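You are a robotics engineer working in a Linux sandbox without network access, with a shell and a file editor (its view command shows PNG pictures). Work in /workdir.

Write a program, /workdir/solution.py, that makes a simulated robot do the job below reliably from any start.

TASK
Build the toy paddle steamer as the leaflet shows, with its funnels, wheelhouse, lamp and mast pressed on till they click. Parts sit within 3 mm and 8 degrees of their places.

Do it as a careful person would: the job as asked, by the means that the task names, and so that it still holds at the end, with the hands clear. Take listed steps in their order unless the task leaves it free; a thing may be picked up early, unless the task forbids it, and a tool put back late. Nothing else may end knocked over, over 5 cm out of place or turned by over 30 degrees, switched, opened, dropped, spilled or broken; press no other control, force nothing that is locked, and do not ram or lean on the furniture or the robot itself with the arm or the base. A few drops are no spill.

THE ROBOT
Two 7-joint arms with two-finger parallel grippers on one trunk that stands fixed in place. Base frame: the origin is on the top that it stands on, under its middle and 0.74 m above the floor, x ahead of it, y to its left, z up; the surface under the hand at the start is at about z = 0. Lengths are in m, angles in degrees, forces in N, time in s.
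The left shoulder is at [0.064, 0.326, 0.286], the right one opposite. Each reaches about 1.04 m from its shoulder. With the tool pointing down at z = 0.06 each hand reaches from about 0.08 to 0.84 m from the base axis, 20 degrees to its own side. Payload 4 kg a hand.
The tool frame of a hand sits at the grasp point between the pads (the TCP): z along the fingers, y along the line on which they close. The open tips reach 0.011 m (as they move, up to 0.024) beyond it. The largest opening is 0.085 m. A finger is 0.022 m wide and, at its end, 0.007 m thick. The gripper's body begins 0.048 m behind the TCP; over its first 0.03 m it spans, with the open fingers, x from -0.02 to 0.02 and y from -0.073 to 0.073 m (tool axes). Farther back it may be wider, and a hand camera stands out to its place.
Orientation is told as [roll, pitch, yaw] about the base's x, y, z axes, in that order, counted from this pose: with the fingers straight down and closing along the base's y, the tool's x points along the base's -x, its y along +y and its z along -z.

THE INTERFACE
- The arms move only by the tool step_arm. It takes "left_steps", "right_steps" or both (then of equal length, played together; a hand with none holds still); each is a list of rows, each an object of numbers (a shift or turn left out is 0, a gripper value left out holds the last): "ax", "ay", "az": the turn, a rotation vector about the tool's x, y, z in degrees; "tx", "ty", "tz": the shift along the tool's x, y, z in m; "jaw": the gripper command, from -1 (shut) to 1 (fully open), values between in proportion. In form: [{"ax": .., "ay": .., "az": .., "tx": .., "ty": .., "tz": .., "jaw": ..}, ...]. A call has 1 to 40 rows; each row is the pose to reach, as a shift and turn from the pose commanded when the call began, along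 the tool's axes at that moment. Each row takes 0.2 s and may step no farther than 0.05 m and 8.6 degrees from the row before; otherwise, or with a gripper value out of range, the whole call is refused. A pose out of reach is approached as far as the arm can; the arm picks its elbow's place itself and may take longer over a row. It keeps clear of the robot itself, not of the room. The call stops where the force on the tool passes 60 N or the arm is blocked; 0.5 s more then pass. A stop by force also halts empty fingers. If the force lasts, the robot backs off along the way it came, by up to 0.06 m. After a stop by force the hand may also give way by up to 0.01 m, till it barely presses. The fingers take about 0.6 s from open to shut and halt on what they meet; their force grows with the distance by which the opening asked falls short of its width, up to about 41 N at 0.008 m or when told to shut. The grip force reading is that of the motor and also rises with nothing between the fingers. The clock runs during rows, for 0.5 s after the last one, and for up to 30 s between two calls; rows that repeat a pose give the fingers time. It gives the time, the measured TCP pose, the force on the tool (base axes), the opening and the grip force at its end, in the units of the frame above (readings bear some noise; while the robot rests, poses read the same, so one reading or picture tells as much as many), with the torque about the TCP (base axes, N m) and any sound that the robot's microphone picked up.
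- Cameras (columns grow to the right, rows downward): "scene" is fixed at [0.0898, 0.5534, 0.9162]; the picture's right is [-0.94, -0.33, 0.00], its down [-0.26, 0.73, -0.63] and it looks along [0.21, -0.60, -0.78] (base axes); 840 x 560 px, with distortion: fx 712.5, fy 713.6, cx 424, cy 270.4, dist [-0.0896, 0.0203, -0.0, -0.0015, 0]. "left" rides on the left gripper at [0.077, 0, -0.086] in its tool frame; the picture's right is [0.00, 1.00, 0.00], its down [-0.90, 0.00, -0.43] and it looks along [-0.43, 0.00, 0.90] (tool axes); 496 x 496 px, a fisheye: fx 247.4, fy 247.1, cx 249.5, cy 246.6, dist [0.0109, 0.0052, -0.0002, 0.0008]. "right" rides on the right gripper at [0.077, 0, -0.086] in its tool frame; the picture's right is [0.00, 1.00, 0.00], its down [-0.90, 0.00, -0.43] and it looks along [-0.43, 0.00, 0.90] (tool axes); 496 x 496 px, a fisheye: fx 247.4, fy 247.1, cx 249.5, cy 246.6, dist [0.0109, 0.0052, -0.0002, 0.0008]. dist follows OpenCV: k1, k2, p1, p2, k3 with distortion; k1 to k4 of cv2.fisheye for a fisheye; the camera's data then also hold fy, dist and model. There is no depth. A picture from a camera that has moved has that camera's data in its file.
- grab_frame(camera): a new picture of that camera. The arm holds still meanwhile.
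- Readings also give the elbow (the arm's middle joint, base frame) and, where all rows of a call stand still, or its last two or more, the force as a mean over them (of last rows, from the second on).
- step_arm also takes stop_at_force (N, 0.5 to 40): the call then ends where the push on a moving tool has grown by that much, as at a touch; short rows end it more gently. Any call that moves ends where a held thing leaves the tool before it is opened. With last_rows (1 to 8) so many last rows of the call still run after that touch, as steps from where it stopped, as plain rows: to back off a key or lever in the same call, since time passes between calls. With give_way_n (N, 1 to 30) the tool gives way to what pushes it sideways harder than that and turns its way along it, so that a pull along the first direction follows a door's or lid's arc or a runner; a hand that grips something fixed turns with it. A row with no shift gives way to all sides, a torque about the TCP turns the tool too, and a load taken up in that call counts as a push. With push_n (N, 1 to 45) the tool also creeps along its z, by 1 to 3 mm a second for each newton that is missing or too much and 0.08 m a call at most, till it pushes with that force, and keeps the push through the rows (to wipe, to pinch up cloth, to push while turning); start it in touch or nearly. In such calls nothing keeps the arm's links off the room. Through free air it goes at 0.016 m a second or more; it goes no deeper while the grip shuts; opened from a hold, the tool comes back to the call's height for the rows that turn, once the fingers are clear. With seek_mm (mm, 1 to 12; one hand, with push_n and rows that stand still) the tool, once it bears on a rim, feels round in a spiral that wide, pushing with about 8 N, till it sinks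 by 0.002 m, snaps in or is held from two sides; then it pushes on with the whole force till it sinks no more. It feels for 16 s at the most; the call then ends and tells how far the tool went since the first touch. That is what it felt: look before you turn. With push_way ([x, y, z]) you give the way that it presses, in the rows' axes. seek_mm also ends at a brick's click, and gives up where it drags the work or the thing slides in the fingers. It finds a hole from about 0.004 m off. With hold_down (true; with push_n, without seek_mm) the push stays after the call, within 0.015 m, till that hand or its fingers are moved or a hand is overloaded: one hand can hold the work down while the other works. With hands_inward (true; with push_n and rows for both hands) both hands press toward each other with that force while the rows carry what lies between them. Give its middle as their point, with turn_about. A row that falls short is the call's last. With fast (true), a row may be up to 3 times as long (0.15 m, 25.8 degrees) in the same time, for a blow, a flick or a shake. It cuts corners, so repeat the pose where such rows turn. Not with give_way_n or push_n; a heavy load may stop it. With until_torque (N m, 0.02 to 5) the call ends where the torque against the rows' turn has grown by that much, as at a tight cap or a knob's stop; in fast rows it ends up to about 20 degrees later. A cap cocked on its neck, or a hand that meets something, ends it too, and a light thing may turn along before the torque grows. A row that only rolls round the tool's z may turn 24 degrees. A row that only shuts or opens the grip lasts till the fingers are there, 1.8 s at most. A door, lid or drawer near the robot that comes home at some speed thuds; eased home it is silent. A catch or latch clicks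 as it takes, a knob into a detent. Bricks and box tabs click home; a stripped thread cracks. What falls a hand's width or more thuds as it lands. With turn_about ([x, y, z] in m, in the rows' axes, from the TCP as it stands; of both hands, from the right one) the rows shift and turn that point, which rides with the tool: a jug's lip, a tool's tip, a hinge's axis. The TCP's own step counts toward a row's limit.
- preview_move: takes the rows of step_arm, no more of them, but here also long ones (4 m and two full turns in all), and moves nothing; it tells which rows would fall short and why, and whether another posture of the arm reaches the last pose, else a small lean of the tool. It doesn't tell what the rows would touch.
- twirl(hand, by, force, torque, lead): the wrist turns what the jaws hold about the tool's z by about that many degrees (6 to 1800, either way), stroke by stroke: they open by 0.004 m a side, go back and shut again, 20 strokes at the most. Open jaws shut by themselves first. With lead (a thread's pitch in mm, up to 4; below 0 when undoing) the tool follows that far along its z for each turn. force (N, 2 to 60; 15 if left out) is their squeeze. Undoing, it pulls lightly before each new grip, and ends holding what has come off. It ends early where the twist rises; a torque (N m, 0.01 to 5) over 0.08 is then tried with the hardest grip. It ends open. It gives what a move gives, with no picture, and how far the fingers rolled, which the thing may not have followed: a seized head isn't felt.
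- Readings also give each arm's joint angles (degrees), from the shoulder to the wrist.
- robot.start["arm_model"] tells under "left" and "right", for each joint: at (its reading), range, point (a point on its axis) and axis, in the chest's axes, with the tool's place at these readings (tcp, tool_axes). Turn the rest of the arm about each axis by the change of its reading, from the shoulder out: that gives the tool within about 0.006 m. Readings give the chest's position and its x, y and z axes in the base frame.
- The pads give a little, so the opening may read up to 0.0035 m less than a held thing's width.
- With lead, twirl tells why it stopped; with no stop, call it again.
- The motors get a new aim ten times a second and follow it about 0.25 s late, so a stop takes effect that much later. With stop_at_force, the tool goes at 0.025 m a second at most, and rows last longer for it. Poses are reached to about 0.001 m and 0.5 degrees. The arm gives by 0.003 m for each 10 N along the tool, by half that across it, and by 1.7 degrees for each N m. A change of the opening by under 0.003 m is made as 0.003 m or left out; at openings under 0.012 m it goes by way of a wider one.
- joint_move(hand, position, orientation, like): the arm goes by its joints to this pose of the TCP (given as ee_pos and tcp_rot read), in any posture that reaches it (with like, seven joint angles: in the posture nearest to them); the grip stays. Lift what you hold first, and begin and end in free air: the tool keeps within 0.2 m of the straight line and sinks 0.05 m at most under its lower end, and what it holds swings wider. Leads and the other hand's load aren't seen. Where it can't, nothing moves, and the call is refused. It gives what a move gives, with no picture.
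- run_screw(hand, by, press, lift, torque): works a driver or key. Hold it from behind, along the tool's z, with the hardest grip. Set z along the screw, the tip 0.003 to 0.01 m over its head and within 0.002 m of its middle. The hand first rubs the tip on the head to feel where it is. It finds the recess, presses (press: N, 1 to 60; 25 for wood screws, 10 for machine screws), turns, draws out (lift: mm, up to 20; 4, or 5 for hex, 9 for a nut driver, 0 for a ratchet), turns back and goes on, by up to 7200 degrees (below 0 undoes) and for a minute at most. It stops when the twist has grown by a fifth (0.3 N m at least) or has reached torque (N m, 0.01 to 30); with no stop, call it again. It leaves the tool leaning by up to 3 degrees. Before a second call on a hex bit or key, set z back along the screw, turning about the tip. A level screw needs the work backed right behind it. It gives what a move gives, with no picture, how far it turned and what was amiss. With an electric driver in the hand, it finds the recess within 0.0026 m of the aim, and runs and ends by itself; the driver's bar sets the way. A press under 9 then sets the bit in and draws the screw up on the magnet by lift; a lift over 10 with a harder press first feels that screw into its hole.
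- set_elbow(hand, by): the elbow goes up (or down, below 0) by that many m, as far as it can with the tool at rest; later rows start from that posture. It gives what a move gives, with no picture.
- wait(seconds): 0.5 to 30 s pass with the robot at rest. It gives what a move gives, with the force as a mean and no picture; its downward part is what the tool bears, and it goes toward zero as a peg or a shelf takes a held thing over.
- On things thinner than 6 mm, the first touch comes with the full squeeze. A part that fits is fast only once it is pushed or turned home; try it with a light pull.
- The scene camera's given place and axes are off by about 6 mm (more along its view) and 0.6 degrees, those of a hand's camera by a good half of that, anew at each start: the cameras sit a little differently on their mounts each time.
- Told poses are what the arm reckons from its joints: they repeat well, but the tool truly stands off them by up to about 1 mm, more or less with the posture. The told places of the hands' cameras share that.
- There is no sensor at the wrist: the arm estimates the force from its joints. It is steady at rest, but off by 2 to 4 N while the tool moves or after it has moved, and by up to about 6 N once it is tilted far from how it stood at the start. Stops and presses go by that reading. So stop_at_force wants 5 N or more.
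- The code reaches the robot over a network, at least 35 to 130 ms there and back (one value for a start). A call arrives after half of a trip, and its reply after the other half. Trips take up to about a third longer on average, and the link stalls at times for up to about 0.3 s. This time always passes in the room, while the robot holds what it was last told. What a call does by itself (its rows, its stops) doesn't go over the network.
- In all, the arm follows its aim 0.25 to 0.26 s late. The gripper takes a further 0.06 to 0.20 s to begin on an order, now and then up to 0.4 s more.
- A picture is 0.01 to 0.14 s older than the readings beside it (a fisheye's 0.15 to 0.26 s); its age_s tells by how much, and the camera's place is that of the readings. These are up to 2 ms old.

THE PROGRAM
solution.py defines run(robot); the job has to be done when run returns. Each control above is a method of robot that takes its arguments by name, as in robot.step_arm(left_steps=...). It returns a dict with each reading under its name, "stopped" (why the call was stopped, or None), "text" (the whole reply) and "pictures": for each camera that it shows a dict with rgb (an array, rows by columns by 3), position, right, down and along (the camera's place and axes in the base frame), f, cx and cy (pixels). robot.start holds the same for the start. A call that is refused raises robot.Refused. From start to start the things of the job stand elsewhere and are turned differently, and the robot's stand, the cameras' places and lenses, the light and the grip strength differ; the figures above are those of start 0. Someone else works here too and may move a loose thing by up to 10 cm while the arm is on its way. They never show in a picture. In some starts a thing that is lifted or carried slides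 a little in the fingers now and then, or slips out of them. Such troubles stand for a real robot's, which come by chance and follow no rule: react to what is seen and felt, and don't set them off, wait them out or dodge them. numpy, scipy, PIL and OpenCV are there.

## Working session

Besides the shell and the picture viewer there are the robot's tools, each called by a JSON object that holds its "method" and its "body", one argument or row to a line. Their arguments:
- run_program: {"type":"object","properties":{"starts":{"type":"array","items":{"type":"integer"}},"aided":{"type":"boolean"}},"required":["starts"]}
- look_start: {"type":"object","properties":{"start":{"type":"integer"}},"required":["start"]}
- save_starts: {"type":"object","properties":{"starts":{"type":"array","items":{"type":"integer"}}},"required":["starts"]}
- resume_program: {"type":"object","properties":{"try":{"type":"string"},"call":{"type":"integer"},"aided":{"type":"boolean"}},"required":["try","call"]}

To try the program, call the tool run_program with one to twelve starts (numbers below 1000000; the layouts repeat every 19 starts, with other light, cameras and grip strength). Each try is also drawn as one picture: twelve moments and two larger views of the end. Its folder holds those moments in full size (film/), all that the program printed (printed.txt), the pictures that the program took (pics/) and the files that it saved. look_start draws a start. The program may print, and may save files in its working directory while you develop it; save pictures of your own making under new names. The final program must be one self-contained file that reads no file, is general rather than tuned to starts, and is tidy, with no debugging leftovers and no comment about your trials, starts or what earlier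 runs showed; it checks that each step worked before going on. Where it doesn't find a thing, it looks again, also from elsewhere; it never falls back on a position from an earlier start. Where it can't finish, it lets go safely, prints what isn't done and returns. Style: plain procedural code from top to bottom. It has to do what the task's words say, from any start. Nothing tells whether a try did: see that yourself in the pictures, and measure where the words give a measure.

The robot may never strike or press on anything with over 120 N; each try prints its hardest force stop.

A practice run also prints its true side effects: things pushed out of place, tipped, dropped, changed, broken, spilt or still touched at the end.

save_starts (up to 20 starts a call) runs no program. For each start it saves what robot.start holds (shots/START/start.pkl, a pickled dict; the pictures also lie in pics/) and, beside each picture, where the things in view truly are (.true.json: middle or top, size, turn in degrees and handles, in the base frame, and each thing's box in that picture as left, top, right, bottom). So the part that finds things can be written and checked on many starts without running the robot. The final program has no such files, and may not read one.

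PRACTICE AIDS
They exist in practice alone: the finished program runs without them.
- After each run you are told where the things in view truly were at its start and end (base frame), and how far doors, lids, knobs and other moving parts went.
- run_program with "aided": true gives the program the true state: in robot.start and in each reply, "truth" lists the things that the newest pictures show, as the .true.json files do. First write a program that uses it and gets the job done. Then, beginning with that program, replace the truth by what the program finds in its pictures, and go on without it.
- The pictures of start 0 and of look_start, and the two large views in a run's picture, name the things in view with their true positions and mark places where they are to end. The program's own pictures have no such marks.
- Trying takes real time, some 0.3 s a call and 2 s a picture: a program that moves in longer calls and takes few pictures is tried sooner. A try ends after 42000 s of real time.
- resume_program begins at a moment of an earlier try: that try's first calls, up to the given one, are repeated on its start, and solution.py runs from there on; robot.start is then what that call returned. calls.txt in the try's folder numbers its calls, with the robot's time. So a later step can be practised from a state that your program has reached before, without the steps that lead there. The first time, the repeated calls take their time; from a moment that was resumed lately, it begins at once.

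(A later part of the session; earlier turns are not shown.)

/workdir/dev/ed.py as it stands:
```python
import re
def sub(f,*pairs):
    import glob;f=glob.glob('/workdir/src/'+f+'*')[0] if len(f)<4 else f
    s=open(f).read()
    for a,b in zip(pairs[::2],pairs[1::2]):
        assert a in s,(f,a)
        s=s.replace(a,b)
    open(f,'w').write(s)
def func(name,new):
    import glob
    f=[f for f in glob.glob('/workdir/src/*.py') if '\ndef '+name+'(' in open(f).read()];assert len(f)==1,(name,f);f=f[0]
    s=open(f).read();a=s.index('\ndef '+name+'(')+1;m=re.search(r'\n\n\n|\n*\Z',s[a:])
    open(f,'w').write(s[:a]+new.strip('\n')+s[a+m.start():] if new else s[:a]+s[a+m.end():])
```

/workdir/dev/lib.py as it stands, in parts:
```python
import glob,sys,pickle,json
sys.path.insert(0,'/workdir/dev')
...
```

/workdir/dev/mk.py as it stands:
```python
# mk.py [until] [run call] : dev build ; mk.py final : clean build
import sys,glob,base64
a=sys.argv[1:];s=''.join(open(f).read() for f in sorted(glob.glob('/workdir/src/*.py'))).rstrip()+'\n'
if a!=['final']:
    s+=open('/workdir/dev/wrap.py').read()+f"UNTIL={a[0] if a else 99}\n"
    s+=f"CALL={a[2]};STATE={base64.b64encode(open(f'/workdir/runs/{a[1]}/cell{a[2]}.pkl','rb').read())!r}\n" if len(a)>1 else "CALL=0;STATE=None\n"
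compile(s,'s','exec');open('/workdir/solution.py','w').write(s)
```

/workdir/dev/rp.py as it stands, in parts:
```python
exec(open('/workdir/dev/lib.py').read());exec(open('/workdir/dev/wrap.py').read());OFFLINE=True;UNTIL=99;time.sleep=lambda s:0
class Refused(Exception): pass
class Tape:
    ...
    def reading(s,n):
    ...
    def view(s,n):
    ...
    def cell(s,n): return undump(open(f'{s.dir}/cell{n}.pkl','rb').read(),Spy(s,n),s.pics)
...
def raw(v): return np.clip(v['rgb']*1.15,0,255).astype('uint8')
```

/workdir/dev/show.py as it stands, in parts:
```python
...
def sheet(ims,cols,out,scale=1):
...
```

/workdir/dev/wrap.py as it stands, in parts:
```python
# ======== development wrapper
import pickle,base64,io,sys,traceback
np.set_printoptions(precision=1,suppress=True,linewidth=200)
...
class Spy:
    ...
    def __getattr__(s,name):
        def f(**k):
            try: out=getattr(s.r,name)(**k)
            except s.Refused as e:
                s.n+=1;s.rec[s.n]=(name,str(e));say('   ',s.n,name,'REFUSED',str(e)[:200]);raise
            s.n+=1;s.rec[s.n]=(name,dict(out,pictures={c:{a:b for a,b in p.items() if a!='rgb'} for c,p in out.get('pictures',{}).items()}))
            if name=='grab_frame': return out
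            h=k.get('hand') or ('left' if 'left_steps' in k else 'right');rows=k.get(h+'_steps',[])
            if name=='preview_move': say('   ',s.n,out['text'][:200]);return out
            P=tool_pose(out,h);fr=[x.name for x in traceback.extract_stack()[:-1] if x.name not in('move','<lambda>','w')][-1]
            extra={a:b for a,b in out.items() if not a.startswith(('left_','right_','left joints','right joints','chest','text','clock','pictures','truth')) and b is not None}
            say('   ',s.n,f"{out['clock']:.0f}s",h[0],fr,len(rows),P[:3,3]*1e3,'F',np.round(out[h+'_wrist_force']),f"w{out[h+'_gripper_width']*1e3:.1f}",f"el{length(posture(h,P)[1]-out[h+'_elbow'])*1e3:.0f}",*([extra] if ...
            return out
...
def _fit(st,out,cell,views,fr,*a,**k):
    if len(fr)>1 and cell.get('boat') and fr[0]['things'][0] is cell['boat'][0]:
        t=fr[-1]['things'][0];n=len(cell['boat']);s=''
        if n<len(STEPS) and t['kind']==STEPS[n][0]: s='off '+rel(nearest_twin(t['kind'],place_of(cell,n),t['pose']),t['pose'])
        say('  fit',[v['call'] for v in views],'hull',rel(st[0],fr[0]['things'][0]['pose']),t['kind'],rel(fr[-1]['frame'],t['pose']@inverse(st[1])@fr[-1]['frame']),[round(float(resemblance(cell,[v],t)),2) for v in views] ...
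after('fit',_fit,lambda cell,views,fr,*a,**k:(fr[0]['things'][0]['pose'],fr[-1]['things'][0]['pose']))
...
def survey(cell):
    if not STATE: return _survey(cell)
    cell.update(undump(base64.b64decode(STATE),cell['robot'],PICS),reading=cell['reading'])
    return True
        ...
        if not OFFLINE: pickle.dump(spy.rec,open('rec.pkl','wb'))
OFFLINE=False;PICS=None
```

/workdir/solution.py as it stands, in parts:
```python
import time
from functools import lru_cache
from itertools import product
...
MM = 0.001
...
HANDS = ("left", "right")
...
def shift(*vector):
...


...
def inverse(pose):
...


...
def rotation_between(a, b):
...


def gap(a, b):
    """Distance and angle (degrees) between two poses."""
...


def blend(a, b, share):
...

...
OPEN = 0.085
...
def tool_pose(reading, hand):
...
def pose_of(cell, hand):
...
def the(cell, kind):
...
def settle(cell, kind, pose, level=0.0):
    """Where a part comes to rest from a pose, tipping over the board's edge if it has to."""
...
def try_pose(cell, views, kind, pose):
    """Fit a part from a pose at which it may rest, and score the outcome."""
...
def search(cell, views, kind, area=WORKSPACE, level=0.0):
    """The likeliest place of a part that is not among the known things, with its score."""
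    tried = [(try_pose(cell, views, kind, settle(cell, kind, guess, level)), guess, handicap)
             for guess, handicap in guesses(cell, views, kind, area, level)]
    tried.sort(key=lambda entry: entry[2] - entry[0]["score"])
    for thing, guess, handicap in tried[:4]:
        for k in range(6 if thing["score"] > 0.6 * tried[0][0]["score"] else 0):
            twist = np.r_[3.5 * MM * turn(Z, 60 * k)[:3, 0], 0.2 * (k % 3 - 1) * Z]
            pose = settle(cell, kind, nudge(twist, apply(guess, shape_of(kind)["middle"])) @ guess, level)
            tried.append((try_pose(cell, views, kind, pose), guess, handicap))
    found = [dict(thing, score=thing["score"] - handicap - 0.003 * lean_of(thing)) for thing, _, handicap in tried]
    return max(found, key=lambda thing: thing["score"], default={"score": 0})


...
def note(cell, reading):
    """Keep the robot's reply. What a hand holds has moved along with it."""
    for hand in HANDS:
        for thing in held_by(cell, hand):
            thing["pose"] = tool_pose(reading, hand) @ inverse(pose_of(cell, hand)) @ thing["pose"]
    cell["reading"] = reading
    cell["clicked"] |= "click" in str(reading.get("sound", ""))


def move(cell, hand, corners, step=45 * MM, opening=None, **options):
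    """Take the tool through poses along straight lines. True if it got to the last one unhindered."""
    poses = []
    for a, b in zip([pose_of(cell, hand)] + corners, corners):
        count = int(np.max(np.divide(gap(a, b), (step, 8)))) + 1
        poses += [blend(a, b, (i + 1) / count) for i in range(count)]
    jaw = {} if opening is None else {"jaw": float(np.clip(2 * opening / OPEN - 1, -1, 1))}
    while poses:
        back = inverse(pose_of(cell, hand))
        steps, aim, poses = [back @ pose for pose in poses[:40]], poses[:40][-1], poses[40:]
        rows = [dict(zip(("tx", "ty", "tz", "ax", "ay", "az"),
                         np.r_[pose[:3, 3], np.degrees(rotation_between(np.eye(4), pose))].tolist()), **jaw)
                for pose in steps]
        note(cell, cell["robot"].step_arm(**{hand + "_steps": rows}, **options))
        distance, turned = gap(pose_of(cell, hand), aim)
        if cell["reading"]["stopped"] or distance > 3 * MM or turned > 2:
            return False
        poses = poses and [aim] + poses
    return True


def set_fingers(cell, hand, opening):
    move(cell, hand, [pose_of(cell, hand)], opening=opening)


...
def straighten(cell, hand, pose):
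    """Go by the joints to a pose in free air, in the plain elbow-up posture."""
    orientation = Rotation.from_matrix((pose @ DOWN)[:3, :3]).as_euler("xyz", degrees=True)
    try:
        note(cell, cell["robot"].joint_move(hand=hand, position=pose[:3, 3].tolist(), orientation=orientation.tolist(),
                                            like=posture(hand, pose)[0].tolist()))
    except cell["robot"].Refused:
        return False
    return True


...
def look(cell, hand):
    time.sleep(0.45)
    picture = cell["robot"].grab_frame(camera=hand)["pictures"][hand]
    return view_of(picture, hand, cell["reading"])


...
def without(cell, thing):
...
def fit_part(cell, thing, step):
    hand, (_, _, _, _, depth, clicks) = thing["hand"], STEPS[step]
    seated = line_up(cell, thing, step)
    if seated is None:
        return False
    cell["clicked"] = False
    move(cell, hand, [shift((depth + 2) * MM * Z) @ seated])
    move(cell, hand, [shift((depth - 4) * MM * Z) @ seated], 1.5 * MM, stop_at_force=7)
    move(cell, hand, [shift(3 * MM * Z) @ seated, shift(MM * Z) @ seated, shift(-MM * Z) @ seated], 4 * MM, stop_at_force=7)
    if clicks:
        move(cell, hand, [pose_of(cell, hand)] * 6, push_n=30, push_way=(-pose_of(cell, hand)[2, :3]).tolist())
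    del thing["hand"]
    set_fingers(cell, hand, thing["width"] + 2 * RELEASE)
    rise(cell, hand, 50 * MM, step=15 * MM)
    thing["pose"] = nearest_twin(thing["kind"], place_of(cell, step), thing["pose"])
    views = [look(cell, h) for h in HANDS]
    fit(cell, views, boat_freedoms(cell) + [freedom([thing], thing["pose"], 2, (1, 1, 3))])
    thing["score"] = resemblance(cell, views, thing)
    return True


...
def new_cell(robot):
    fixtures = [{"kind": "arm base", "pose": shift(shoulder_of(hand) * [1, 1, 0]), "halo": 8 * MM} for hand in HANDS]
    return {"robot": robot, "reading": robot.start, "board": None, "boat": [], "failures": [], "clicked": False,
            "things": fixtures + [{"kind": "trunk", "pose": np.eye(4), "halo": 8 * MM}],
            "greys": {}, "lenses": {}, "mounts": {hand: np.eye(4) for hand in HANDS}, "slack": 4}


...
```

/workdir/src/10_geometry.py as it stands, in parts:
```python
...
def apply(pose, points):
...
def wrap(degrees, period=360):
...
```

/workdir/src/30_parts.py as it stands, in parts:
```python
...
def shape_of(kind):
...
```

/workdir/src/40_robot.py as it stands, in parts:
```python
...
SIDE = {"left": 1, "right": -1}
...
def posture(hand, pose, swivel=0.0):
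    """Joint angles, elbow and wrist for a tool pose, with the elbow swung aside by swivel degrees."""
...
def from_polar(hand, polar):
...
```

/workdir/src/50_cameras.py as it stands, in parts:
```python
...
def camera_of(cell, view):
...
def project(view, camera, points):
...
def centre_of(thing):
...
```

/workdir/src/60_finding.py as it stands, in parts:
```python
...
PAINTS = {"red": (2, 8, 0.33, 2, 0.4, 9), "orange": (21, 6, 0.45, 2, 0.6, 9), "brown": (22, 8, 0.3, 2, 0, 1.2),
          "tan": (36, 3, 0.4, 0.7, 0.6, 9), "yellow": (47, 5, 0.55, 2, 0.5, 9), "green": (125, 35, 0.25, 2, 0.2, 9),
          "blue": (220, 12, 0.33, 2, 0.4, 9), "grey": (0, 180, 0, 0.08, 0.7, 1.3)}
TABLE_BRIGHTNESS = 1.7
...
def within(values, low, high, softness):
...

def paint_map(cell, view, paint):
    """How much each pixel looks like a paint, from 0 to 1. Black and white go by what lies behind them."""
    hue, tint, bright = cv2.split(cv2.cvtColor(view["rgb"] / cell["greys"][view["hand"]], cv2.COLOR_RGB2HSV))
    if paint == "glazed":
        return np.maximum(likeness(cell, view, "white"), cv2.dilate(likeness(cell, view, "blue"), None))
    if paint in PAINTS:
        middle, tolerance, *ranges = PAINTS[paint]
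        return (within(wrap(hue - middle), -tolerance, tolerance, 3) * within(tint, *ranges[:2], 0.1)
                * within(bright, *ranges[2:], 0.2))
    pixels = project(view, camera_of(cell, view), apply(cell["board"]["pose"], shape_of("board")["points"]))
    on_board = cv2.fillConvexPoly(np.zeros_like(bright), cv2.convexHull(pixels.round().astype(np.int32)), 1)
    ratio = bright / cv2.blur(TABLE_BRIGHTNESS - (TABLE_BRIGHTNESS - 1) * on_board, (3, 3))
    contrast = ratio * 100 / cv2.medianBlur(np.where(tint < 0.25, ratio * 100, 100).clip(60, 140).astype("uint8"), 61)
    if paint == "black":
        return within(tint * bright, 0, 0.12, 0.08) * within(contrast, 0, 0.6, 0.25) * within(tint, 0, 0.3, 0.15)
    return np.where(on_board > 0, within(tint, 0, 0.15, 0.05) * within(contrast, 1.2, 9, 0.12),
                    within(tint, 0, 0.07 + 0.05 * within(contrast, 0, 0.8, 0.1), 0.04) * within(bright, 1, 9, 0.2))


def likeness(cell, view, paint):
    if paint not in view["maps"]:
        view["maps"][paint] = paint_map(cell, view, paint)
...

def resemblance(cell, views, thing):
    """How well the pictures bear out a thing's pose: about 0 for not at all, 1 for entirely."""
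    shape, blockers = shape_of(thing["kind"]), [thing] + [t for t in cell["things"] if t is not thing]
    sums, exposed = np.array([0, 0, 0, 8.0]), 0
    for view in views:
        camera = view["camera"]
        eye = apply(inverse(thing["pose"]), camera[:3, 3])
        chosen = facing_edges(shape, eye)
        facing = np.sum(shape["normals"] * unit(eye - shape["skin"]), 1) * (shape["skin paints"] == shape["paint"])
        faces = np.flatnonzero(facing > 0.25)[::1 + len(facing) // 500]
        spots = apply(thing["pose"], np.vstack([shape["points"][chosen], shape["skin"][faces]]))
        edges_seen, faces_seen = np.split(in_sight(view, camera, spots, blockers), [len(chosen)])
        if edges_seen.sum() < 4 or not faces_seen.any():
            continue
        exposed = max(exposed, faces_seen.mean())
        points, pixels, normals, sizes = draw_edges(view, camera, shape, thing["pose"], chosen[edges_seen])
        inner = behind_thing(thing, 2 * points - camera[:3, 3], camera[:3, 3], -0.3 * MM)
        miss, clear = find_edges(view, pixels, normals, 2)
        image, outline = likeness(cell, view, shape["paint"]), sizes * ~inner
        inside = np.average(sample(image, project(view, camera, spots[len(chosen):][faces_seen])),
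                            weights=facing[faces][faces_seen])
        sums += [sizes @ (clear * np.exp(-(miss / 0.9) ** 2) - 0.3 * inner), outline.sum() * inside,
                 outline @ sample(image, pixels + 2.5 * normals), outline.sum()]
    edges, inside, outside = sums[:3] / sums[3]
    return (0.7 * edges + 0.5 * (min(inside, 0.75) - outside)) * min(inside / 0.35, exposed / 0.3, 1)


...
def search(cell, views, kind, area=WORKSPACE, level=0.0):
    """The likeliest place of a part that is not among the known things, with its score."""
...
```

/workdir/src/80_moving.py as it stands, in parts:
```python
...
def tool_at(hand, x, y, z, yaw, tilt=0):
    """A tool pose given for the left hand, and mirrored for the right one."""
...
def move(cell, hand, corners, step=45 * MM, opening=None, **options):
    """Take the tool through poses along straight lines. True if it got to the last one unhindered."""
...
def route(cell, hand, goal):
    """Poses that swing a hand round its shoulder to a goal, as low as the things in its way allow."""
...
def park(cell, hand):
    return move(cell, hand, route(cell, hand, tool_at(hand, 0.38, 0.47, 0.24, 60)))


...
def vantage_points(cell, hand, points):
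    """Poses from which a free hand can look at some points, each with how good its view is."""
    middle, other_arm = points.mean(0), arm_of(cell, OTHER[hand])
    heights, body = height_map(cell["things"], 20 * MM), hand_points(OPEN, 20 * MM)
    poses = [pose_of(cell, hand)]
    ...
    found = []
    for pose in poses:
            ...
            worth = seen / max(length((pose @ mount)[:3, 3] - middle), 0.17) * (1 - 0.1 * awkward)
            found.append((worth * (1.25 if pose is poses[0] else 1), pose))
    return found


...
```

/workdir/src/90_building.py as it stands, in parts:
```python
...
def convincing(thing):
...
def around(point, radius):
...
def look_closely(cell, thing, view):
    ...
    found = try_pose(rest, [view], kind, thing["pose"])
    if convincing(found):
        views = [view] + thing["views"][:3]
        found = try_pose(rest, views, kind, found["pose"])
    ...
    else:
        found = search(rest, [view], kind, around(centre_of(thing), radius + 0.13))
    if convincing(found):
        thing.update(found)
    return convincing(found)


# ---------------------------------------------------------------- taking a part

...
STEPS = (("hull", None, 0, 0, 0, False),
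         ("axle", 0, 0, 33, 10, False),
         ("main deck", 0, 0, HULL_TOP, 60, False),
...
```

View /workdir/pics/a.png

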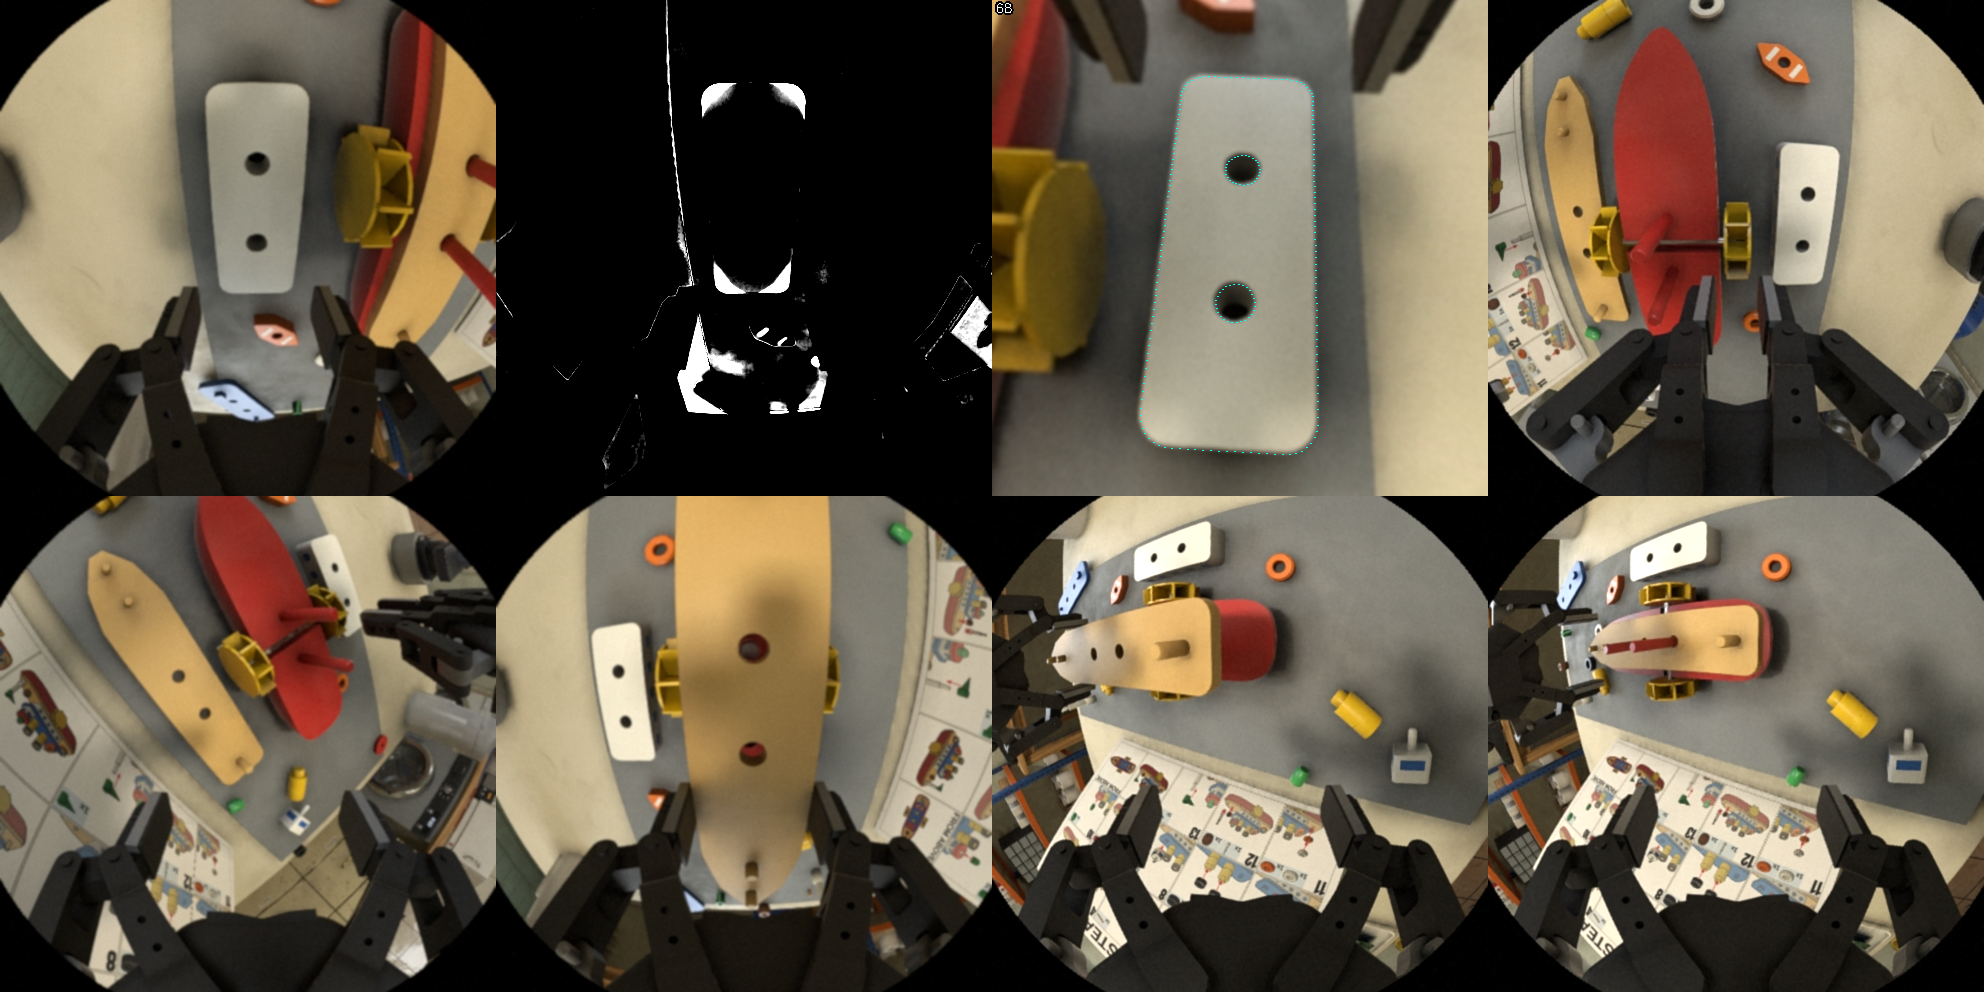

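```bash
cd /workdir; ls -l --time-style=full-iso runs/010_start0 runs/010_start0/pics | awk '{print $7,$9}' | grep -v json | cut -c1-8,19- | tr '\n' ';'; python - <<'E'
exec(open('/workdir/dev/ed.py').read())
func('paint_map','''
def paint_map(cell, view, paint):
    """How much each pixel looks like a paint, from 0 to 1. Black and white go by what lies behind them."""
    hue, tint, bright = cv2.split(cv2.cvtColor(view["rgb"] / cell["greys"][view["hand"]], cv2.COLOR_RGB2HSV))
    if paint == "glazed":
        return np.maximum(likeness(cell, view, "white"), cv2.dilate(likeness(cell, view, "blue"), None))
    if paint in PAINTS:
        middle, tolerance, *ranges = PAINTS[paint]
        return (within(wrap(hue - middle), -tolerance, tolerance, 3) * within(tint, *ranges[:2], 0.1)
                * within(bright, *ranges[2:], 0.2))
    pixels = project(view, camera_of(cell, view), apply(cell["board"]["pose"], shape_of("board")["points"]))
    on_board = cv2.fillConvexPoly(np.zeros_like(bright), cv2.convexHull(pixels.round().astype(np.int32)), 1)
    ratio = 100 * bright / cv2.blur(TABLE_BRIGHTNESS - (TABLE_BRIGHTNESS - 1) * cv2.erode(on_board, None), (3, 3))
    plain = np.where((tint < 0.25) & (ratio > 50), ratio, 100).clip(60, 140).astype(np.uint8)
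    near, wide = cv2.medianBlur(plain, 61), cv2.medianBlur(plain, 241).astype(np.float32)
    if paint == "black":
        return within(tint * bright, 0, 0.12, 0.08) * within(ratio / near, 0, 0.6, 0.25) * within(tint, 0, 0.3, 0.15)
    contrast = ratio / np.minimum(near, 1.15 * wide)
    return np.where(on_board > 0, within(tint, 0, 0.15, 0.05) * within(contrast, 1.2, 9, 0.12),
                    within(tint, 0, 0.07 + 0.05 * within(contrast, 0, 0.8, 0.1), 0.04) * within(bright, 1, 9, 0.2))
''')
sub('60','"grey": (0, 180, 0, 0.08, 0.7, 1.3)}','''"grey": (0, 180, 0, 0.08, 0.7, 1.3),
          "pale": (0, 180, 0, 0.3, 0.55, 9), "dark": (0, 180, 0, 0.35, 0, 0.9)}
ROUGHLY = {"white": "pale", "glazed": "pale", "black": "dark"}''','''def resemblance(cell, views, thing):
    """How well the pictures bear out a thing's pose: about 0 for not at all, 1 for entirely."""''','''def evidence(cell, views, thing, paint):
    """How well a thing's edges show, how much of a paint lies in and round it, and how much of it is in sight."""''','likeness(cell, view, shape["paint"]), sizes','likeness(cell, view, paint), sizes',
'''    edges, inside, outside = sums[:3] / sums[3]
''','''    return *sums[:3] / sums[3], exposed


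def presence(cell, views, thing):
    """How well the pictures bear out a thing where it is expected: about 0 for not at all, 1 for entirely."""
    paint = shape_of(thing["kind"])["paint"]
    edges, inside, _, exposed = evidence(cell, views, thing, ROUGHLY.get(paint, paint))
    return edges * min(inside / 0.3, exposed / 0.15, 1)


def resemblance(cell, views, thing):
    """Like presence, but stricter about paint, since it has to tell a part from all else on the table."""
    edges, inside, outside, exposed = evidence(cell, views, thing, shape_of(thing["kind"])["paint"])
''')
sub('90','''    if convincing(found):
        views = [view]''','''    if presence(rest, found["views"], found) > 0.4:
        views = [view]''','''(3, 2))
    else:
        found = search(rest, [view], kind, around(centre_of(thing), radius + 0.13))
    if convincing(found):
        thing.update(found)
    return convincing(found)''','''(3, 2))
    else:
        found = search(rest, [view], kind, around(centre_of(thing), radius + 0.13))
        if not convincing(found):
            return False
    thing.update(found)
    return True''','("axle", 0, 0, 33,','("axle", 0, 0, 32.3,')
sub('80','''    return move(cell, hand, route(cell, hand, tool_at(hand, 0.38, 0.47, 0.24, 60)))''','''    spin = np.clip(-SIDE[hand] * cell["reading"][hand + "_joint angles"][6], -120, 120)
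    return move(cell, hand, route(cell, hand, from_polar(hand, (24 * SIDE[hand], 0.35, 0.24, 0, 0, spin))))''',
'''            found.append((worth * (1.25 if pose is poses[0] else 1), pose))''','''            way = abs(posture(hand, pose)[0] - cell["reading"][hand + "_joint angles"]).max()
            found.append((worth * (1.2 if pose is poses[0] else 1 - way / 600), pose))''')
sub('/workdir/dev/wrap.py','resemblance(cell,[v],t)','presence(cell,[v],t)','''f"{out['clock']:.0f}s"''','''f"{out['clock']:.0f}s/{time.time()-T0:.0f}"''','LOG=[]','T0=time.time()')
E
python dev/mk.py 99 010_start0 66; tail -3 runs/010_start0/calls.txt
```

```text
 ; ;00:00:00 calls.txt;02:41:26 cell27.pkl;02:42:38 cell46.pkl;02:44:31 cell66.pkl;02:45:07 film;00:00:00 film.png;02:44:48 pics;02:44:48 printed.txt;02:44:48 rec.pkl;02:40:26 solution.py;02:41:26 start.pkl; ; ; ;00:00:00 035_right.png;00:00:00 040_left.png;00:00:00 047_left.png;00:00:00 051_right.png;00:00:00 058_left.png;00:00:00 059_right.png;00:00:00 065_right.png;00:00:00 072_right.png;00:00:00 076_left.png;00:00:00 083_left.png;00:00:00 084_right.png;00:00:00 087_right.png;00:00:00 089_right.png;68 157.1 s grab_frame
69 160.6 s step_arm
70 161.1 s grab_frame
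```

{"method": "resume_program", "body": {
  "try": "010_start0",
  "call": 66
}}

```text
start 0: the program ran to its end; ended at 365 s after 101 calls; force stops 0; side effects: none; picture: runs/011_start0/film.png
truly, at the start (base frame, m): paddle wheel axle middle [0.271, 0.216, 0.037], turned 93.0 degrees; main deck middle [0.455, -0.025, 0.025], turned -90.0 degrees; boat saloon middle [0.25, -0.02, 0.022], turned -90.0 degrees; upper deck middle [0.231, -0.327, 0.018], turned 115.0 degrees; funnel top middle [0.465, 0.363, 0.006], turned 30.0 degrees; funnel top middle [0.383, -0.247, 0.015], turned -78.0 degrees; wheelhouse roof middle [0.219, 0.289, 0.014], turned -124.0 degrees; lifeboat middle [0.269, -0.144, 0.016], turned 53.0 degrees; lifebuoy ring middle [0.284, 0.103, 0.014], turned 102.0 degrees; lifebuoy ring middle [0.328, -0.199, 0.014], turned -55.0 degrees; cargo barrel middle [0.384, -0.379, 0.019], turned 125.0 degrees; boat flag middle [0.313, -0.328, 0.019], turned -86.0 degrees; boat funnel middle [0.41, 0.18, 0.021], turned -31.0 degrees; boat funnel middle [0.415, -0.199, 0.021], turned 114.0 degrees; boat wheelhouse middle [0.434, 0.238, 0.024], turned -168.0 degrees; boat lamp middle [0.491, 0.138, 0.017], turned 159.0 degrees
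truly, at the end (base frame, m): paddle wheel axle middle [0.356, -0.006, 0.041], turned 89.0 degrees; main deck middle [0.355, -0.025, 0.065], turned -91.0 degrees; boat saloon middle [0.357, -0.005, 0.072], turned -91.0 degrees; upper deck middle [0.356, -0.005, 0.094], turned -91.0 degrees; funnel top middle [0.357, 0.017, 0.137], turned -107.0 degrees; funnel top middle [0.383, -0.247, 0.015], turned -78.0 degrees; wheelhouse roof middle [0.219, 0.289, 0.014], turned -124.0 degrees; lifeboat middle [0.269, -0.144, 0.016], turned 54.0 degrees; lifebuoy ring middle [0.284, 0.103, 0.014], turned 102.0 degrees; lifebuoy ring middle [0.328, -0.199, 0.014], turned -55.0 degrees; cargo barrel middle [0.384, -0.379, 0.019], turned 125.0 degrees; boat flag middle [0.313, -0.328, 0.019], turned -86.0 degrees; boat funnel middle [0.356, 0.017, 0.117], turned -15.0 degrees; boat funnel middle [0.356, -0.027, 0.117], turned -121.0 degrees; boat wheelhouse middle [0.434, 0.238, 0.024], turned -168.0 degrees; boat lamp middle [0.49, 0.137, 0.017], turned -112.0 degrees
0.] [0. 0. 0.]
  plan funnel top (1.37, 'left', 0.006, 0, 0) 2.0s
    143 313s/460 l raise_elbow 0 [465.4 362.   56.4] F [ 0.  1. -0.] w37.9 el86
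    144 314s/461 l travel 4 [465.7 361.9  56.7] F [ 0.  1. -0.] w37.9 el91
  close 145 True 0.81 [465.3 362.1   6. ] moved [-0.3  0.1 -0. ] [-0. -0.  0.]
  plan funnel top (1.43, 'left', 0.006, 0, 0) 2.3s
    146 318s/469 l take 2 [464.8 362.4  47.1] F [2. 1. 0.] w37.9 el99
    147 320s/470 l take 5 [465.7 362.2  27.1] F [ 2.  0. -0.] w37.9 el125
    148 321s/472 l set_fingers 1 [465.5 362.2  27.6] F [ 2.  1. -1.] w25.6 el125
    149 322s/474 l rise 3 [466.2 361.8  52.9] F [-0.  0. -2.] w25.6 el141
    150 323s/476 l raise_elbow 0 [465.8 361.8  52.5] F [ 0.  0. -2.] w25.6 el91
    151 327s/481 r park 16 [ 379.7 -472.5  240.4] F [0. 2. 0.] w28.4 el87
    152 335s/495 l travel 35 [357.6  16.1 172.2] F [1. 2. 0.] w25.6 el82
    154 339s/504 r look_across 14 [ 442.4 -132.6  150.7] F [ 1. -1. -0.] w85.3 el237
  fit [153, 155] hull [-0.3 -0.1  0. ] [ 0.   0.  -0.2] funnel top [0.1 0.2 1.6] [-0.1  1.8  0.2] [0.7, 0.35] off [-0.3  2.3 14.2] [ 1.7 -0.   0. ]
    156 341s/508 l fit_part 1 [356.5  16.  169.2] F [ 0.  1. -0.] w25.6 el83
    157 342s/510 l fit_part 4 [356.3  16.6 163.4] F [-0.  0.  0.] w25.6 el84
    158 344s/514 l fit_part 3 [357.1  16.4 158.5] F [-0.  1.  1.] w25.6 el85 {'stopped': "stopped in row 3 (left hand): the force on the tool changed by as much as was asked; the commanded pose now lies on the row's line, as far along as the tool got", 'stopped in row 3 (left hand)': "the force on the tool changed by as much as was asked; the commanded pose now lies on the row's line, as far along as the tool got"}
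    159 345s/516 l set_fingers 1 [357.1  16.4 158.4] F [-0.  0.  1.] w30.4 el85
    160 346s/518 l rise 4 [356.5  17.5 208.7] F [ 0.  1. -2.] w30.4 el84
  fit [161, 162] hull [ 0.1 -0.1  0. ] [0.  0.  0.1] funnel top [-0.1  0.2 -0.7] [ 0.9 -0.2  0.2] [0.64, 0.53] off [-0.1 -0.  -0.7] [ 0.9 -0.2  0. ]
STEP 8 funnel top call 162
  plan funnel top (1.78, 'left', 0.006, 0, 0) 3.2s
    163 358s/537 l travel 35 [464.2 362.1  56.2] F [ 0.  0. -1.] w37.7 el195
  close 164 False 0.96 [465.7 362.1   6. ] moved [0. 0. 0.] [0. 0. 0.]
  plan funnel top (1.28, 'left', 0.006, 0, 0) 1.7s
    165 363s/545 l raise_elbow 0 [464.4 361.8  56.7] F [-0.  1. -2.] w37.7 el94
    166 364s/547 l travel 4 [465.3 362.2  56.5] F [ 0.  1. -2.] w37.7 el101
  close 167 False 0.96 [465.7 362.1   6. ] moved [0. 0. 0.] [0. 0. 0.]
Not done 8
```

```bash
cd /workdir; cat runs/011_start0/printed.txt | grep -v "raise_elbow\|park\|look_across" | cut -c1-220
```

```text
STEP 3 saloon call 66
  plan saloon (1.79, 'right', 0.006, 8, 7) 3.0s
    67 157s/170 r travel 7 [249.7 -59.6  80.1] F [0. 0. 2.] w58.0 el60
  close 68 True 0.67 [250.9 -21.   22. ] moved [-0.4 -0.5  0. ] [-0.   0.  -0.1]
  plan saloon (1.28, 'right', 0.006, 8, 7) 1.3s
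    69 161s/177 r take 2 [251.  -58.9  70.4] F [ 0. -1.  2.] w58.0 el60
    70 162s/179 r take 6 [250.6 -60.4  40.8] F [ 0. -1.  1.] w58.0 el58
    71 164s/181 r set_fingers 1 [250.7 -60.7  41.3] F [ 0. -1.  1.] w46.1 el59
    72 165s/183 r rise 3 [250.7 -60.2  66.2] F [ 1. -0.  0.] w46.1 el60
    73 167s/186 r travel 9 [356.1 -45.6 149.9] F [0. 1. 1.] w46.1 el60
  fit [74, 76] hull [-0.3 -0.4  0. ] [-0.  -0.  -0.1] saloon [-0.3  0.1 -0.4] [-0.8 -0.2  0.1] [0.81, 1.16] off [-0.7 -1.4 58.6] [-1.   0.2  0. ]
    77 171s/195 r fit_part 1 [354.8 -44.9 143.1] F [1. 1. 1.] w46.1 el61
    78 173s/197 r fit_part 4 [354.8 -45.7 137.2] F [1. 0. 2.] w46.1 el62
    79 176s/203 r fit_part 13 [356.  -45.3  91.3] F [-0.  0.  2.] w46.1 el59
    80 177s/205 r set_fingers 1 [355.8 -45.3  90. ] F [-0.  1.  0.] w50.8 el59
    81 178s/207 r rise 4 [355.6 -45.3 140.8] F [1. 1. 1.] w50.8 el58
  fit [82, 83] hull [0.1 0.1 0. ] [0. 0. 0.] saloon [ 0.1 -0.5 -0. ] [-0.   0.1  0.1] [1.01, 0.98] off [ 0.2 -0.4 -0. ] [-0.   0.1  0.1]
STEP 4 upper deck call 83
  plan upper deck (3.16, 'left', 0.006, 0, 0) 0.8s
    85 191s/222 l travel 31 [ 230.7 -327.5   70. ] F [-1.  0. -1.] w66.4 el16
  close 86 True 1.17 [ 231.2 -327.    17.5] moved [ 0.4 -0.4  0. ] [ 0. -0. -0.]
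  plan upper deck (2.66, 'left', 0.006, 0, 0) 0.3s
    87 194s/227 l take 2 [ 231.7 -326.7   61.2] F [-0. -1. -1.] w66.4 el16
    88 196s/229 l take 6 [ 231.  -327.7   31.8] F [ 0.  0. -1.] w66.4 el17
    89 197s/232 l set_fingers 1 [ 230.9 -327.5   31.7] F [-0.  0. -1.] w54.0 el17
    90 198s/234 l rise 3 [ 231.1 -327.2   56.9] F [-0.  2. -4.] w54.0 el17
    91 204s/243 l travel 24 [354.4  -5.8 141.3] F [-0.  2. -1.] w54.0 el84
  fit [92, 94] hull [ 0.2  0.7 -0. ] [0.  0.  0.1] upper deck [-0.8  1.2 -0.6] [-0.3 -0.  -0. ] [0.91, 0.78] off [ 0.7 -0.8 34.1] [ 0.5  0.3 -0.2]
    95 210s/256 l fit_part 1 [355.4  -4.4 133.6] F [-0.  0. -0.] w54.0 el85
    96 212s/258 l fit_part 5 [355.3  -5.5 126.9] F [-1.  2. -1.] w54.0 el85
    97 214s/262 l fit_part 7 [355.7  -5.5 107.6] F [-0.  1.  3.] w54.0 el85
    98 215s/264 l set_fingers 1 [355.7  -5.5 106.3] F [-0.  1.  0.] w58.8 el85
    99 217s/266 l rise 4 [355.5  -5.1 156.6] F [-0.  1. -4.] w58.8 el81
  fit [100, 101] hull [-0.1 -0.   0. ] [0. 0. 0.] upper deck [0.4 0.8 0.4] [ 0.1 -0.1 -0. ] [0.98, 0.93] off [0.5 0.8 0.4] [ 0.1 -0.1 -0. ]
STEP 5 funnel call 101
  plan funnel (2.79, 'left', 0.006, 30, 60) 1.6s
    102 223s/276 l travel 14 [407.4 175.6  78.1] F [-1.  2.  3.] w36.0 el132
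  close 103 True 1.05 [410.1 178.8  21.1] moved [ 0.   0.3 -0.2] [-0.3  0.   0. ]
  plan funnel (2.29, 'left', 0.006, 30, 60) 0.6s
    104 226s/280 l take 2 [408.  175.4  67.9] F [-1.  2.  2.] w36.0 el133
    105 228s/282 l take 6 [407.7 175.4  38.6] F [-1.  1.  3.] w36.0 el137
    106 229s/286 l set_fingers 1 [407.8 174.6  38.7] F [-1.  1.  4.] w23.9 el136
    107 230s/289 l rise 3 [408.2 175.1  63.8] F [-1.  3. -0.] w23.9 el134
    109 236s/301 l travel 18 [360.9  32.5 143.7] F [-0.  0. -2.] w23.9 el252
  fit [110, 112] hull [-1.3  0.2  0. ] [-0. -0. -0.] funnel [ 2.1  0.9 -0.3] [-0.1 -1.2  1.3] [0.43, 0.88] off [-0.7 -1.4 22. ] [-1.2  1.2 -0. ]
    113 240s/310 l fit_part 1 [359.9  32.4 140.5] F [ 1. -0. -1.] w23.9 el244
    114 242s/313 l fit_part 5 [360.   33.7 134.4] F [ 1. -1. -2.] w23.9 el244
    115 244s/321 l fit_part 5 [360.   33.  123.4] F [1. 1. 0.] w23.9 el250 {'stopped': "stopped in row 5 (left hand): the force on the tool changed by as much as was asked; the commanded pose now lies on the row's line, 
    116 245s/330 l fit_part 6 [360.2  33.8 122.1] F [ 1.  6. 30.] w23.9 el252 {'heard': 'snap'}
    117 247s/335 l set_fingers 1 [360.2  33.6 122.3] F [ 0. -0. -2.] w28.8 el252
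    118 248s/336 l rise 4 [359.9  31.9 159.5] F [-0.  2. -5.] w28.8 el238
  fit [119, 120] hull [ 0.5  1.  -0. ] [-0.  -0.  -0.7] funnel [ 0.2 -1.   1.4] [-0.1 -0.5  0.4] [0.76, 0.97] off [0.4 0.3 1.4] [-0.1 -0.5  0. ]
STEP 6 funnel call 120
  plan funnel (2.92, 'right', 0.006, 30, 60) 1.5s
    121 255s/348 r travel 16 [ 423.9 -196.6   78.4] F [1. 2. 0.] w36.0 el38
  close 122 True 1.12 [ 415.3 -199.9   21.1] moved [-0.  -0.5  0.4] [-0.1 -0.  -0. ]
  plan funnel (2.43, 'right', 0.006, 30, 60) 1.2s
    123 259s/354 r take 2 [ 422.3 -196.5   67.8] F [2. 1. 1.] w36.0 el39
    124 261s/356 r take 6 [ 423.6 -196.3   38.2] F [ 0. -0.  2.] w36.0 el38
    125 262s/358 r set_fingers 1 [ 423.8 -196.4   38.4] F [ 1. -0.  2.] w23.9 el39
    126 263s/360 r rise 3 [ 424.2 -196.2   63.1] F [ 0.  1. -1.] w23.9 el38
    128 272s/376 r travel 22 [371.1 -36.6 149.6] F [ 0.  4. -0.] w23.9 el234
  fit [129, 132] hull [ 0.3 -0.9  0. ] [0.  0.  0.4] funnel [-0.4  0.3 -0.5] [ 0.1 -0.4  0.3] [1.08, 1.37] off [ 1.2  0.7 24.3] [-0.1 -0.4 -0. ]
    133 287s/406 r fit_part 1 [370.6 -36.7 142.8] F [ 1.  3. -0.] w23.9 el234
    134 289s/410 r fit_part 4 [370.2 -36.3 136.6] F [1. 2. 0.] w23.9 el234
    135 290s/418 r fit_part 5 [370.4 -36.3 126.3] F [-0.  2.  6.] w23.9 el235
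    136 292s/427 r fit_part 6 [371.  -36.6 125.3] F [-1. -4. 31.] w23.9 el234 {'heard': 'snap'}
    137 293s/431 r set_fingers 1 [371.1 -36.5 125.3] F [-1.  3.  1.] w28.4 el234
    138 295s/432 r rise 4 [370.  -35.7 161.8] F [ 0.  1. -0.] w28.4 el234
  fit [139, 140] hull [-0.   0.1 -0. ] [ 0.  0. -0.] funnel [0.1 0.  0.8] [-0.2 -0.1  0.2] [1.12, 1.1] off [ 0.1 -0.1  0.8] [-0.2 -0.1 -0. ]
STEP 7 funnel top call 140
  plan funnel top (1.86, 'left', 0.006, 0, 0) 4.1s
    141 308s/452 l travel 30 [465.3 362.3  55.9] F [ 0. -0.  0.] w37.9 el265
  close 142 False 0.96 [465.6 362.    6. ] moved [0. 0. 0.] [0. 0. 0.]
  plan funnel top (1.37, 'left', 0.006, 0, 0) 2.0s
    144 314s/461 l travel 4 [465.7 361.9  56.7] F [ 0.  1. -0.] w37.9 el91
  close 145 True 0.81 [465.3 362.1   6. ] moved [-0.3  0.1 -0. ] [-0. -0.  0.]
  plan funnel top (1.43, 'left', 0.006, 0, 0) 2.3s
    146 318s/469 l take 2 [464.8 362.4  47.1] F [2. 1. 0.] w37.9 el99
    147 320s/470 l take 5 [465.7 362.2  27.1] F [ 2.  0. -0.] w37.9 el125
    148 321s/472 l set_fingers 1 [465.5 362.2  27.6] F [ 2.  1. -1.] w25.6 el125
    149 322s/474 l rise 3 [466.2 361.8  52.9] F [-0.  0. -2.] w25.6 el141
    152 335s/495 l travel 35 [357.6  16.1 172.2] F [1. 2. 0.] w25.6 el82
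  fit [153, 155] hull [-0.3 -0.1  0. ] [ 0.   0.  -0.2] funnel top [0.1 0.2 1.6] [-0.1  1.8  0.2] [0.7, 0.35] off [-0.3  2.3 14.2] [ 1.7 -0.   0. ]
    156 341s/508 l fit_part 1 [356.5  16.  169.2] F [ 0.  1. -0.] w25.6 el83
    157 342s/510 l fit_part 4 [356.3  16.6 163.4] F [-0.  0.  0.] w25.6 el84
    158 344s/514 l fit_part 3 [357.1  16.4 158.5] F [-0.  1.  1.] w25.6 el85 {'stopped': "stopped in row 3 (left hand): the force on the tool changed by as much as was asked; the commanded pose now lies on the row's line
    159 345s/516 l set_fingers 1 [357.1  16.4 158.4] F [-0.  0.  1.] w30.4 el85
    160 346s/518 l rise 4 [356.5  17.5 208.7] F [ 0.  1. -2.] w30.4 el84
  fit [161, 162] hull [ 0.1 -0.1  0. ] [0.  0.  0.1] funnel top [-0.1  0.2 -0.7] [ 0.9 -0.2  0.2] [0.64, 0.53] off [-0.1 -0.  -0.7] [ 0.9 -0.2  0. ]
STEP 8 funnel top call 162
  plan funnel top (1.78, 'left', 0.006, 0, 0) 3.2s
    163 358s/537 l travel 35 [464.2 362.1  56.2] F [ 0.  0. -1.] w37.7 el195
  close 164 False 0.96 [465.7 362.1   6. ] moved [0. 0. 0.] [0. 0. 0.]
  plan funnel top (1.28, 'left', 0.006, 0, 0) 1.7s
    166 364s/547 l travel 4 [465.3 362.2  56.5] F [ 0.  1. -2.] w37.7 el101
  close 167 False 0.96 [465.7 362.1   6. ] moved [0. 0. 0.] [0. 0. 0.]
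Not done 8
```

```bash
cd /workdir; python - <<'E'
exec(open('/workdir/dev/ed.py').read())
sub('60','''    tried = [(try_pose(cell, views, kind, settle(cell, kind, guess, level)), guess, handicap)''','''    cell = dict(cell, things=[{"halo": MM, **thing} for thing in cell["things"]])
    tried = [(try_pose(cell, views, kind, settle(cell, kind, guess, level)), guess, handicap)''')
sub('80','''    cell["clicked"] |= "click" in str(reading.get("sound", ""))''','''    cell["clicked"] |= any(sound in str(reading.get("heard")) for sound in ("snap", "click"))''','''    time.sleep(0.45)
''','''    note(cell, cell["robot"].wait(seconds=0.5))
''')
func('move','''
def move(cell, hand, corners, step=45 * MM, opening=None, **options):
    """Take the tool through poses along straight lines. True if it got to the last one unhindered."""
    poses = []
    for a, b in zip([cell["aims"][hand]] + corners, corners):
        count = int(np.max(np.divide(gap(a, b), (step, 8)))) + 1
        poses += [blend(a, b, (i + 1) / count) for i in range(count)]
    jaw = {} if opening is None else {"jaw": float(np.clip(2 * opening / OPEN - 1, -1, 1))}
    rows = []
    for pose in inverse(cell["aims"][hand]) @ poses[:40]:
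        numbers = np.r_[pose[:3, 3], np.degrees(rotation_between(np.eye(4), pose))].tolist()
        rows.append(dict(zip(("tx", "ty", "tz", "ax", "ay", "az"), numbers), **jaw))
    note(cell, cell["robot"].step_arm(**{hand + "_steps": rows}, **options))
    distance, turned = gap(pose_of(cell, hand), poses[len(rows) - 1])
    arrived = not cell["reading"]["stopped"] and distance < 4 * MM and turned < 2
    cell["aims"][hand] = blend(poses[len(rows) - 1], pose_of(cell, hand), 0.3 if arrived else 1)
    return arrived and (len(poses) <= 40 or move(cell, hand, poses[40:], step, opening, **options))
''')
sub('80','''    except cell["robot"].Refused:
        return False
''','''    except cell["robot"].Refused:
        return False
    cell["aims"][hand] = pose_of(cell, hand)
''','move(cell, hand, [pose_of(cell, hand)], opening=opening)','move(cell, hand, [cell["aims"][hand]], opening=opening)')
sub('10','import time\n','')
sub('/workdir/dev/wrap.py','import pickle,','import time,pickle,',"reading=cell['reading'])","reading=cell['reading'],aims=cell['aims'])\n    exec(PATCH)","OFFLINE=False;","PATCH='';OFFLINE=False;","'pictures','truth'))","'pictures','truth','stopped in'))","extra={a:b for","extra={a:str(b)[:110] for")
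sub('/workdir/dev/lib.py','import glob,','import time,glob,')
sub('90','"greys": {}, "lenses"','"aims": {hand: tool_pose(robot.start, hand) for hand in HANDS},\n            "greys": {}, "lenses"','''    move(cell, hand, [shift((depth + 2) * MM * Z) @ seated])
    move(cell, hand, [shift((depth - 4) * MM * Z) @ seated], 1.5 * MM, stop_at_force=7)''','''    move(cell, hand, [shift((depth + above) * MM * Z) @ seated for above in (4, -4)], 2 * MM, stop_at_force=7)''')
E
python dev/mk.py 99 011_start0 162; cat >> solution.py <<'E'
PATCH="[t for t in cell['things'] if t['kind']=='funnel top' and 'built' not in t][0]['pose']=shift(.383,-.247,.009)"
E
cat > /tmp/e.py <<'E'
exec(open('/workdir/dev/rp.py').read())
T=Tape('011_start0');cell=T.cell(140);t=the(cell,'funnel top')
print(T.rec[116][1]['text'][:300]);print([l for l in T.rec[116][1]['text'].split('\n') if not l.startswith(('left_','right_','chest'))])
for n in (142,145):
    v=T.view(n);rest=without(cell,t);f=try_pose(rest,[v],t['kind'],t['pose']);print(evidence(rest,f['views'],f,'dark'))
sheet([raw(T.view(n)) for n in (142,145,110,112,129,132,153,155)],4,'pics/a.png',.8)
E
OMP_NUM_THREADS=1 python /tmp/e.py
```

```text
clock: 245.4
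left_ee_pos: [0.3602, 0.0338, 0.1221]
left_tcp_rot: [-1.5, -60.3, -104.3]
left_wrist_force: [0.7, 5.9, 29.7]
left_mean force: [1.09, 5.36, 23.86]
left_ft_torque: [-0.64, 0.2, -0.34]
left_gripper_width: 0.0239
left_grip_force: 36.7
left_joint angles: [-30.6, 64.0, -56.0, 119.1, -26.0, 26
['clock: 245.4', "left joints allow a turn about the tool's z of: [330.0, -150.0]", 'heard: snap']
(np.float64(0.3849689769803949), np.float64(0.824203973018485), np.float64(0.729122667984646), np.float64(1.0))
(np.float64(0.6583119132899722), np.float64(0.8863554313726644), np.float64(0.7361751003801206), np.float64(1.0))
```

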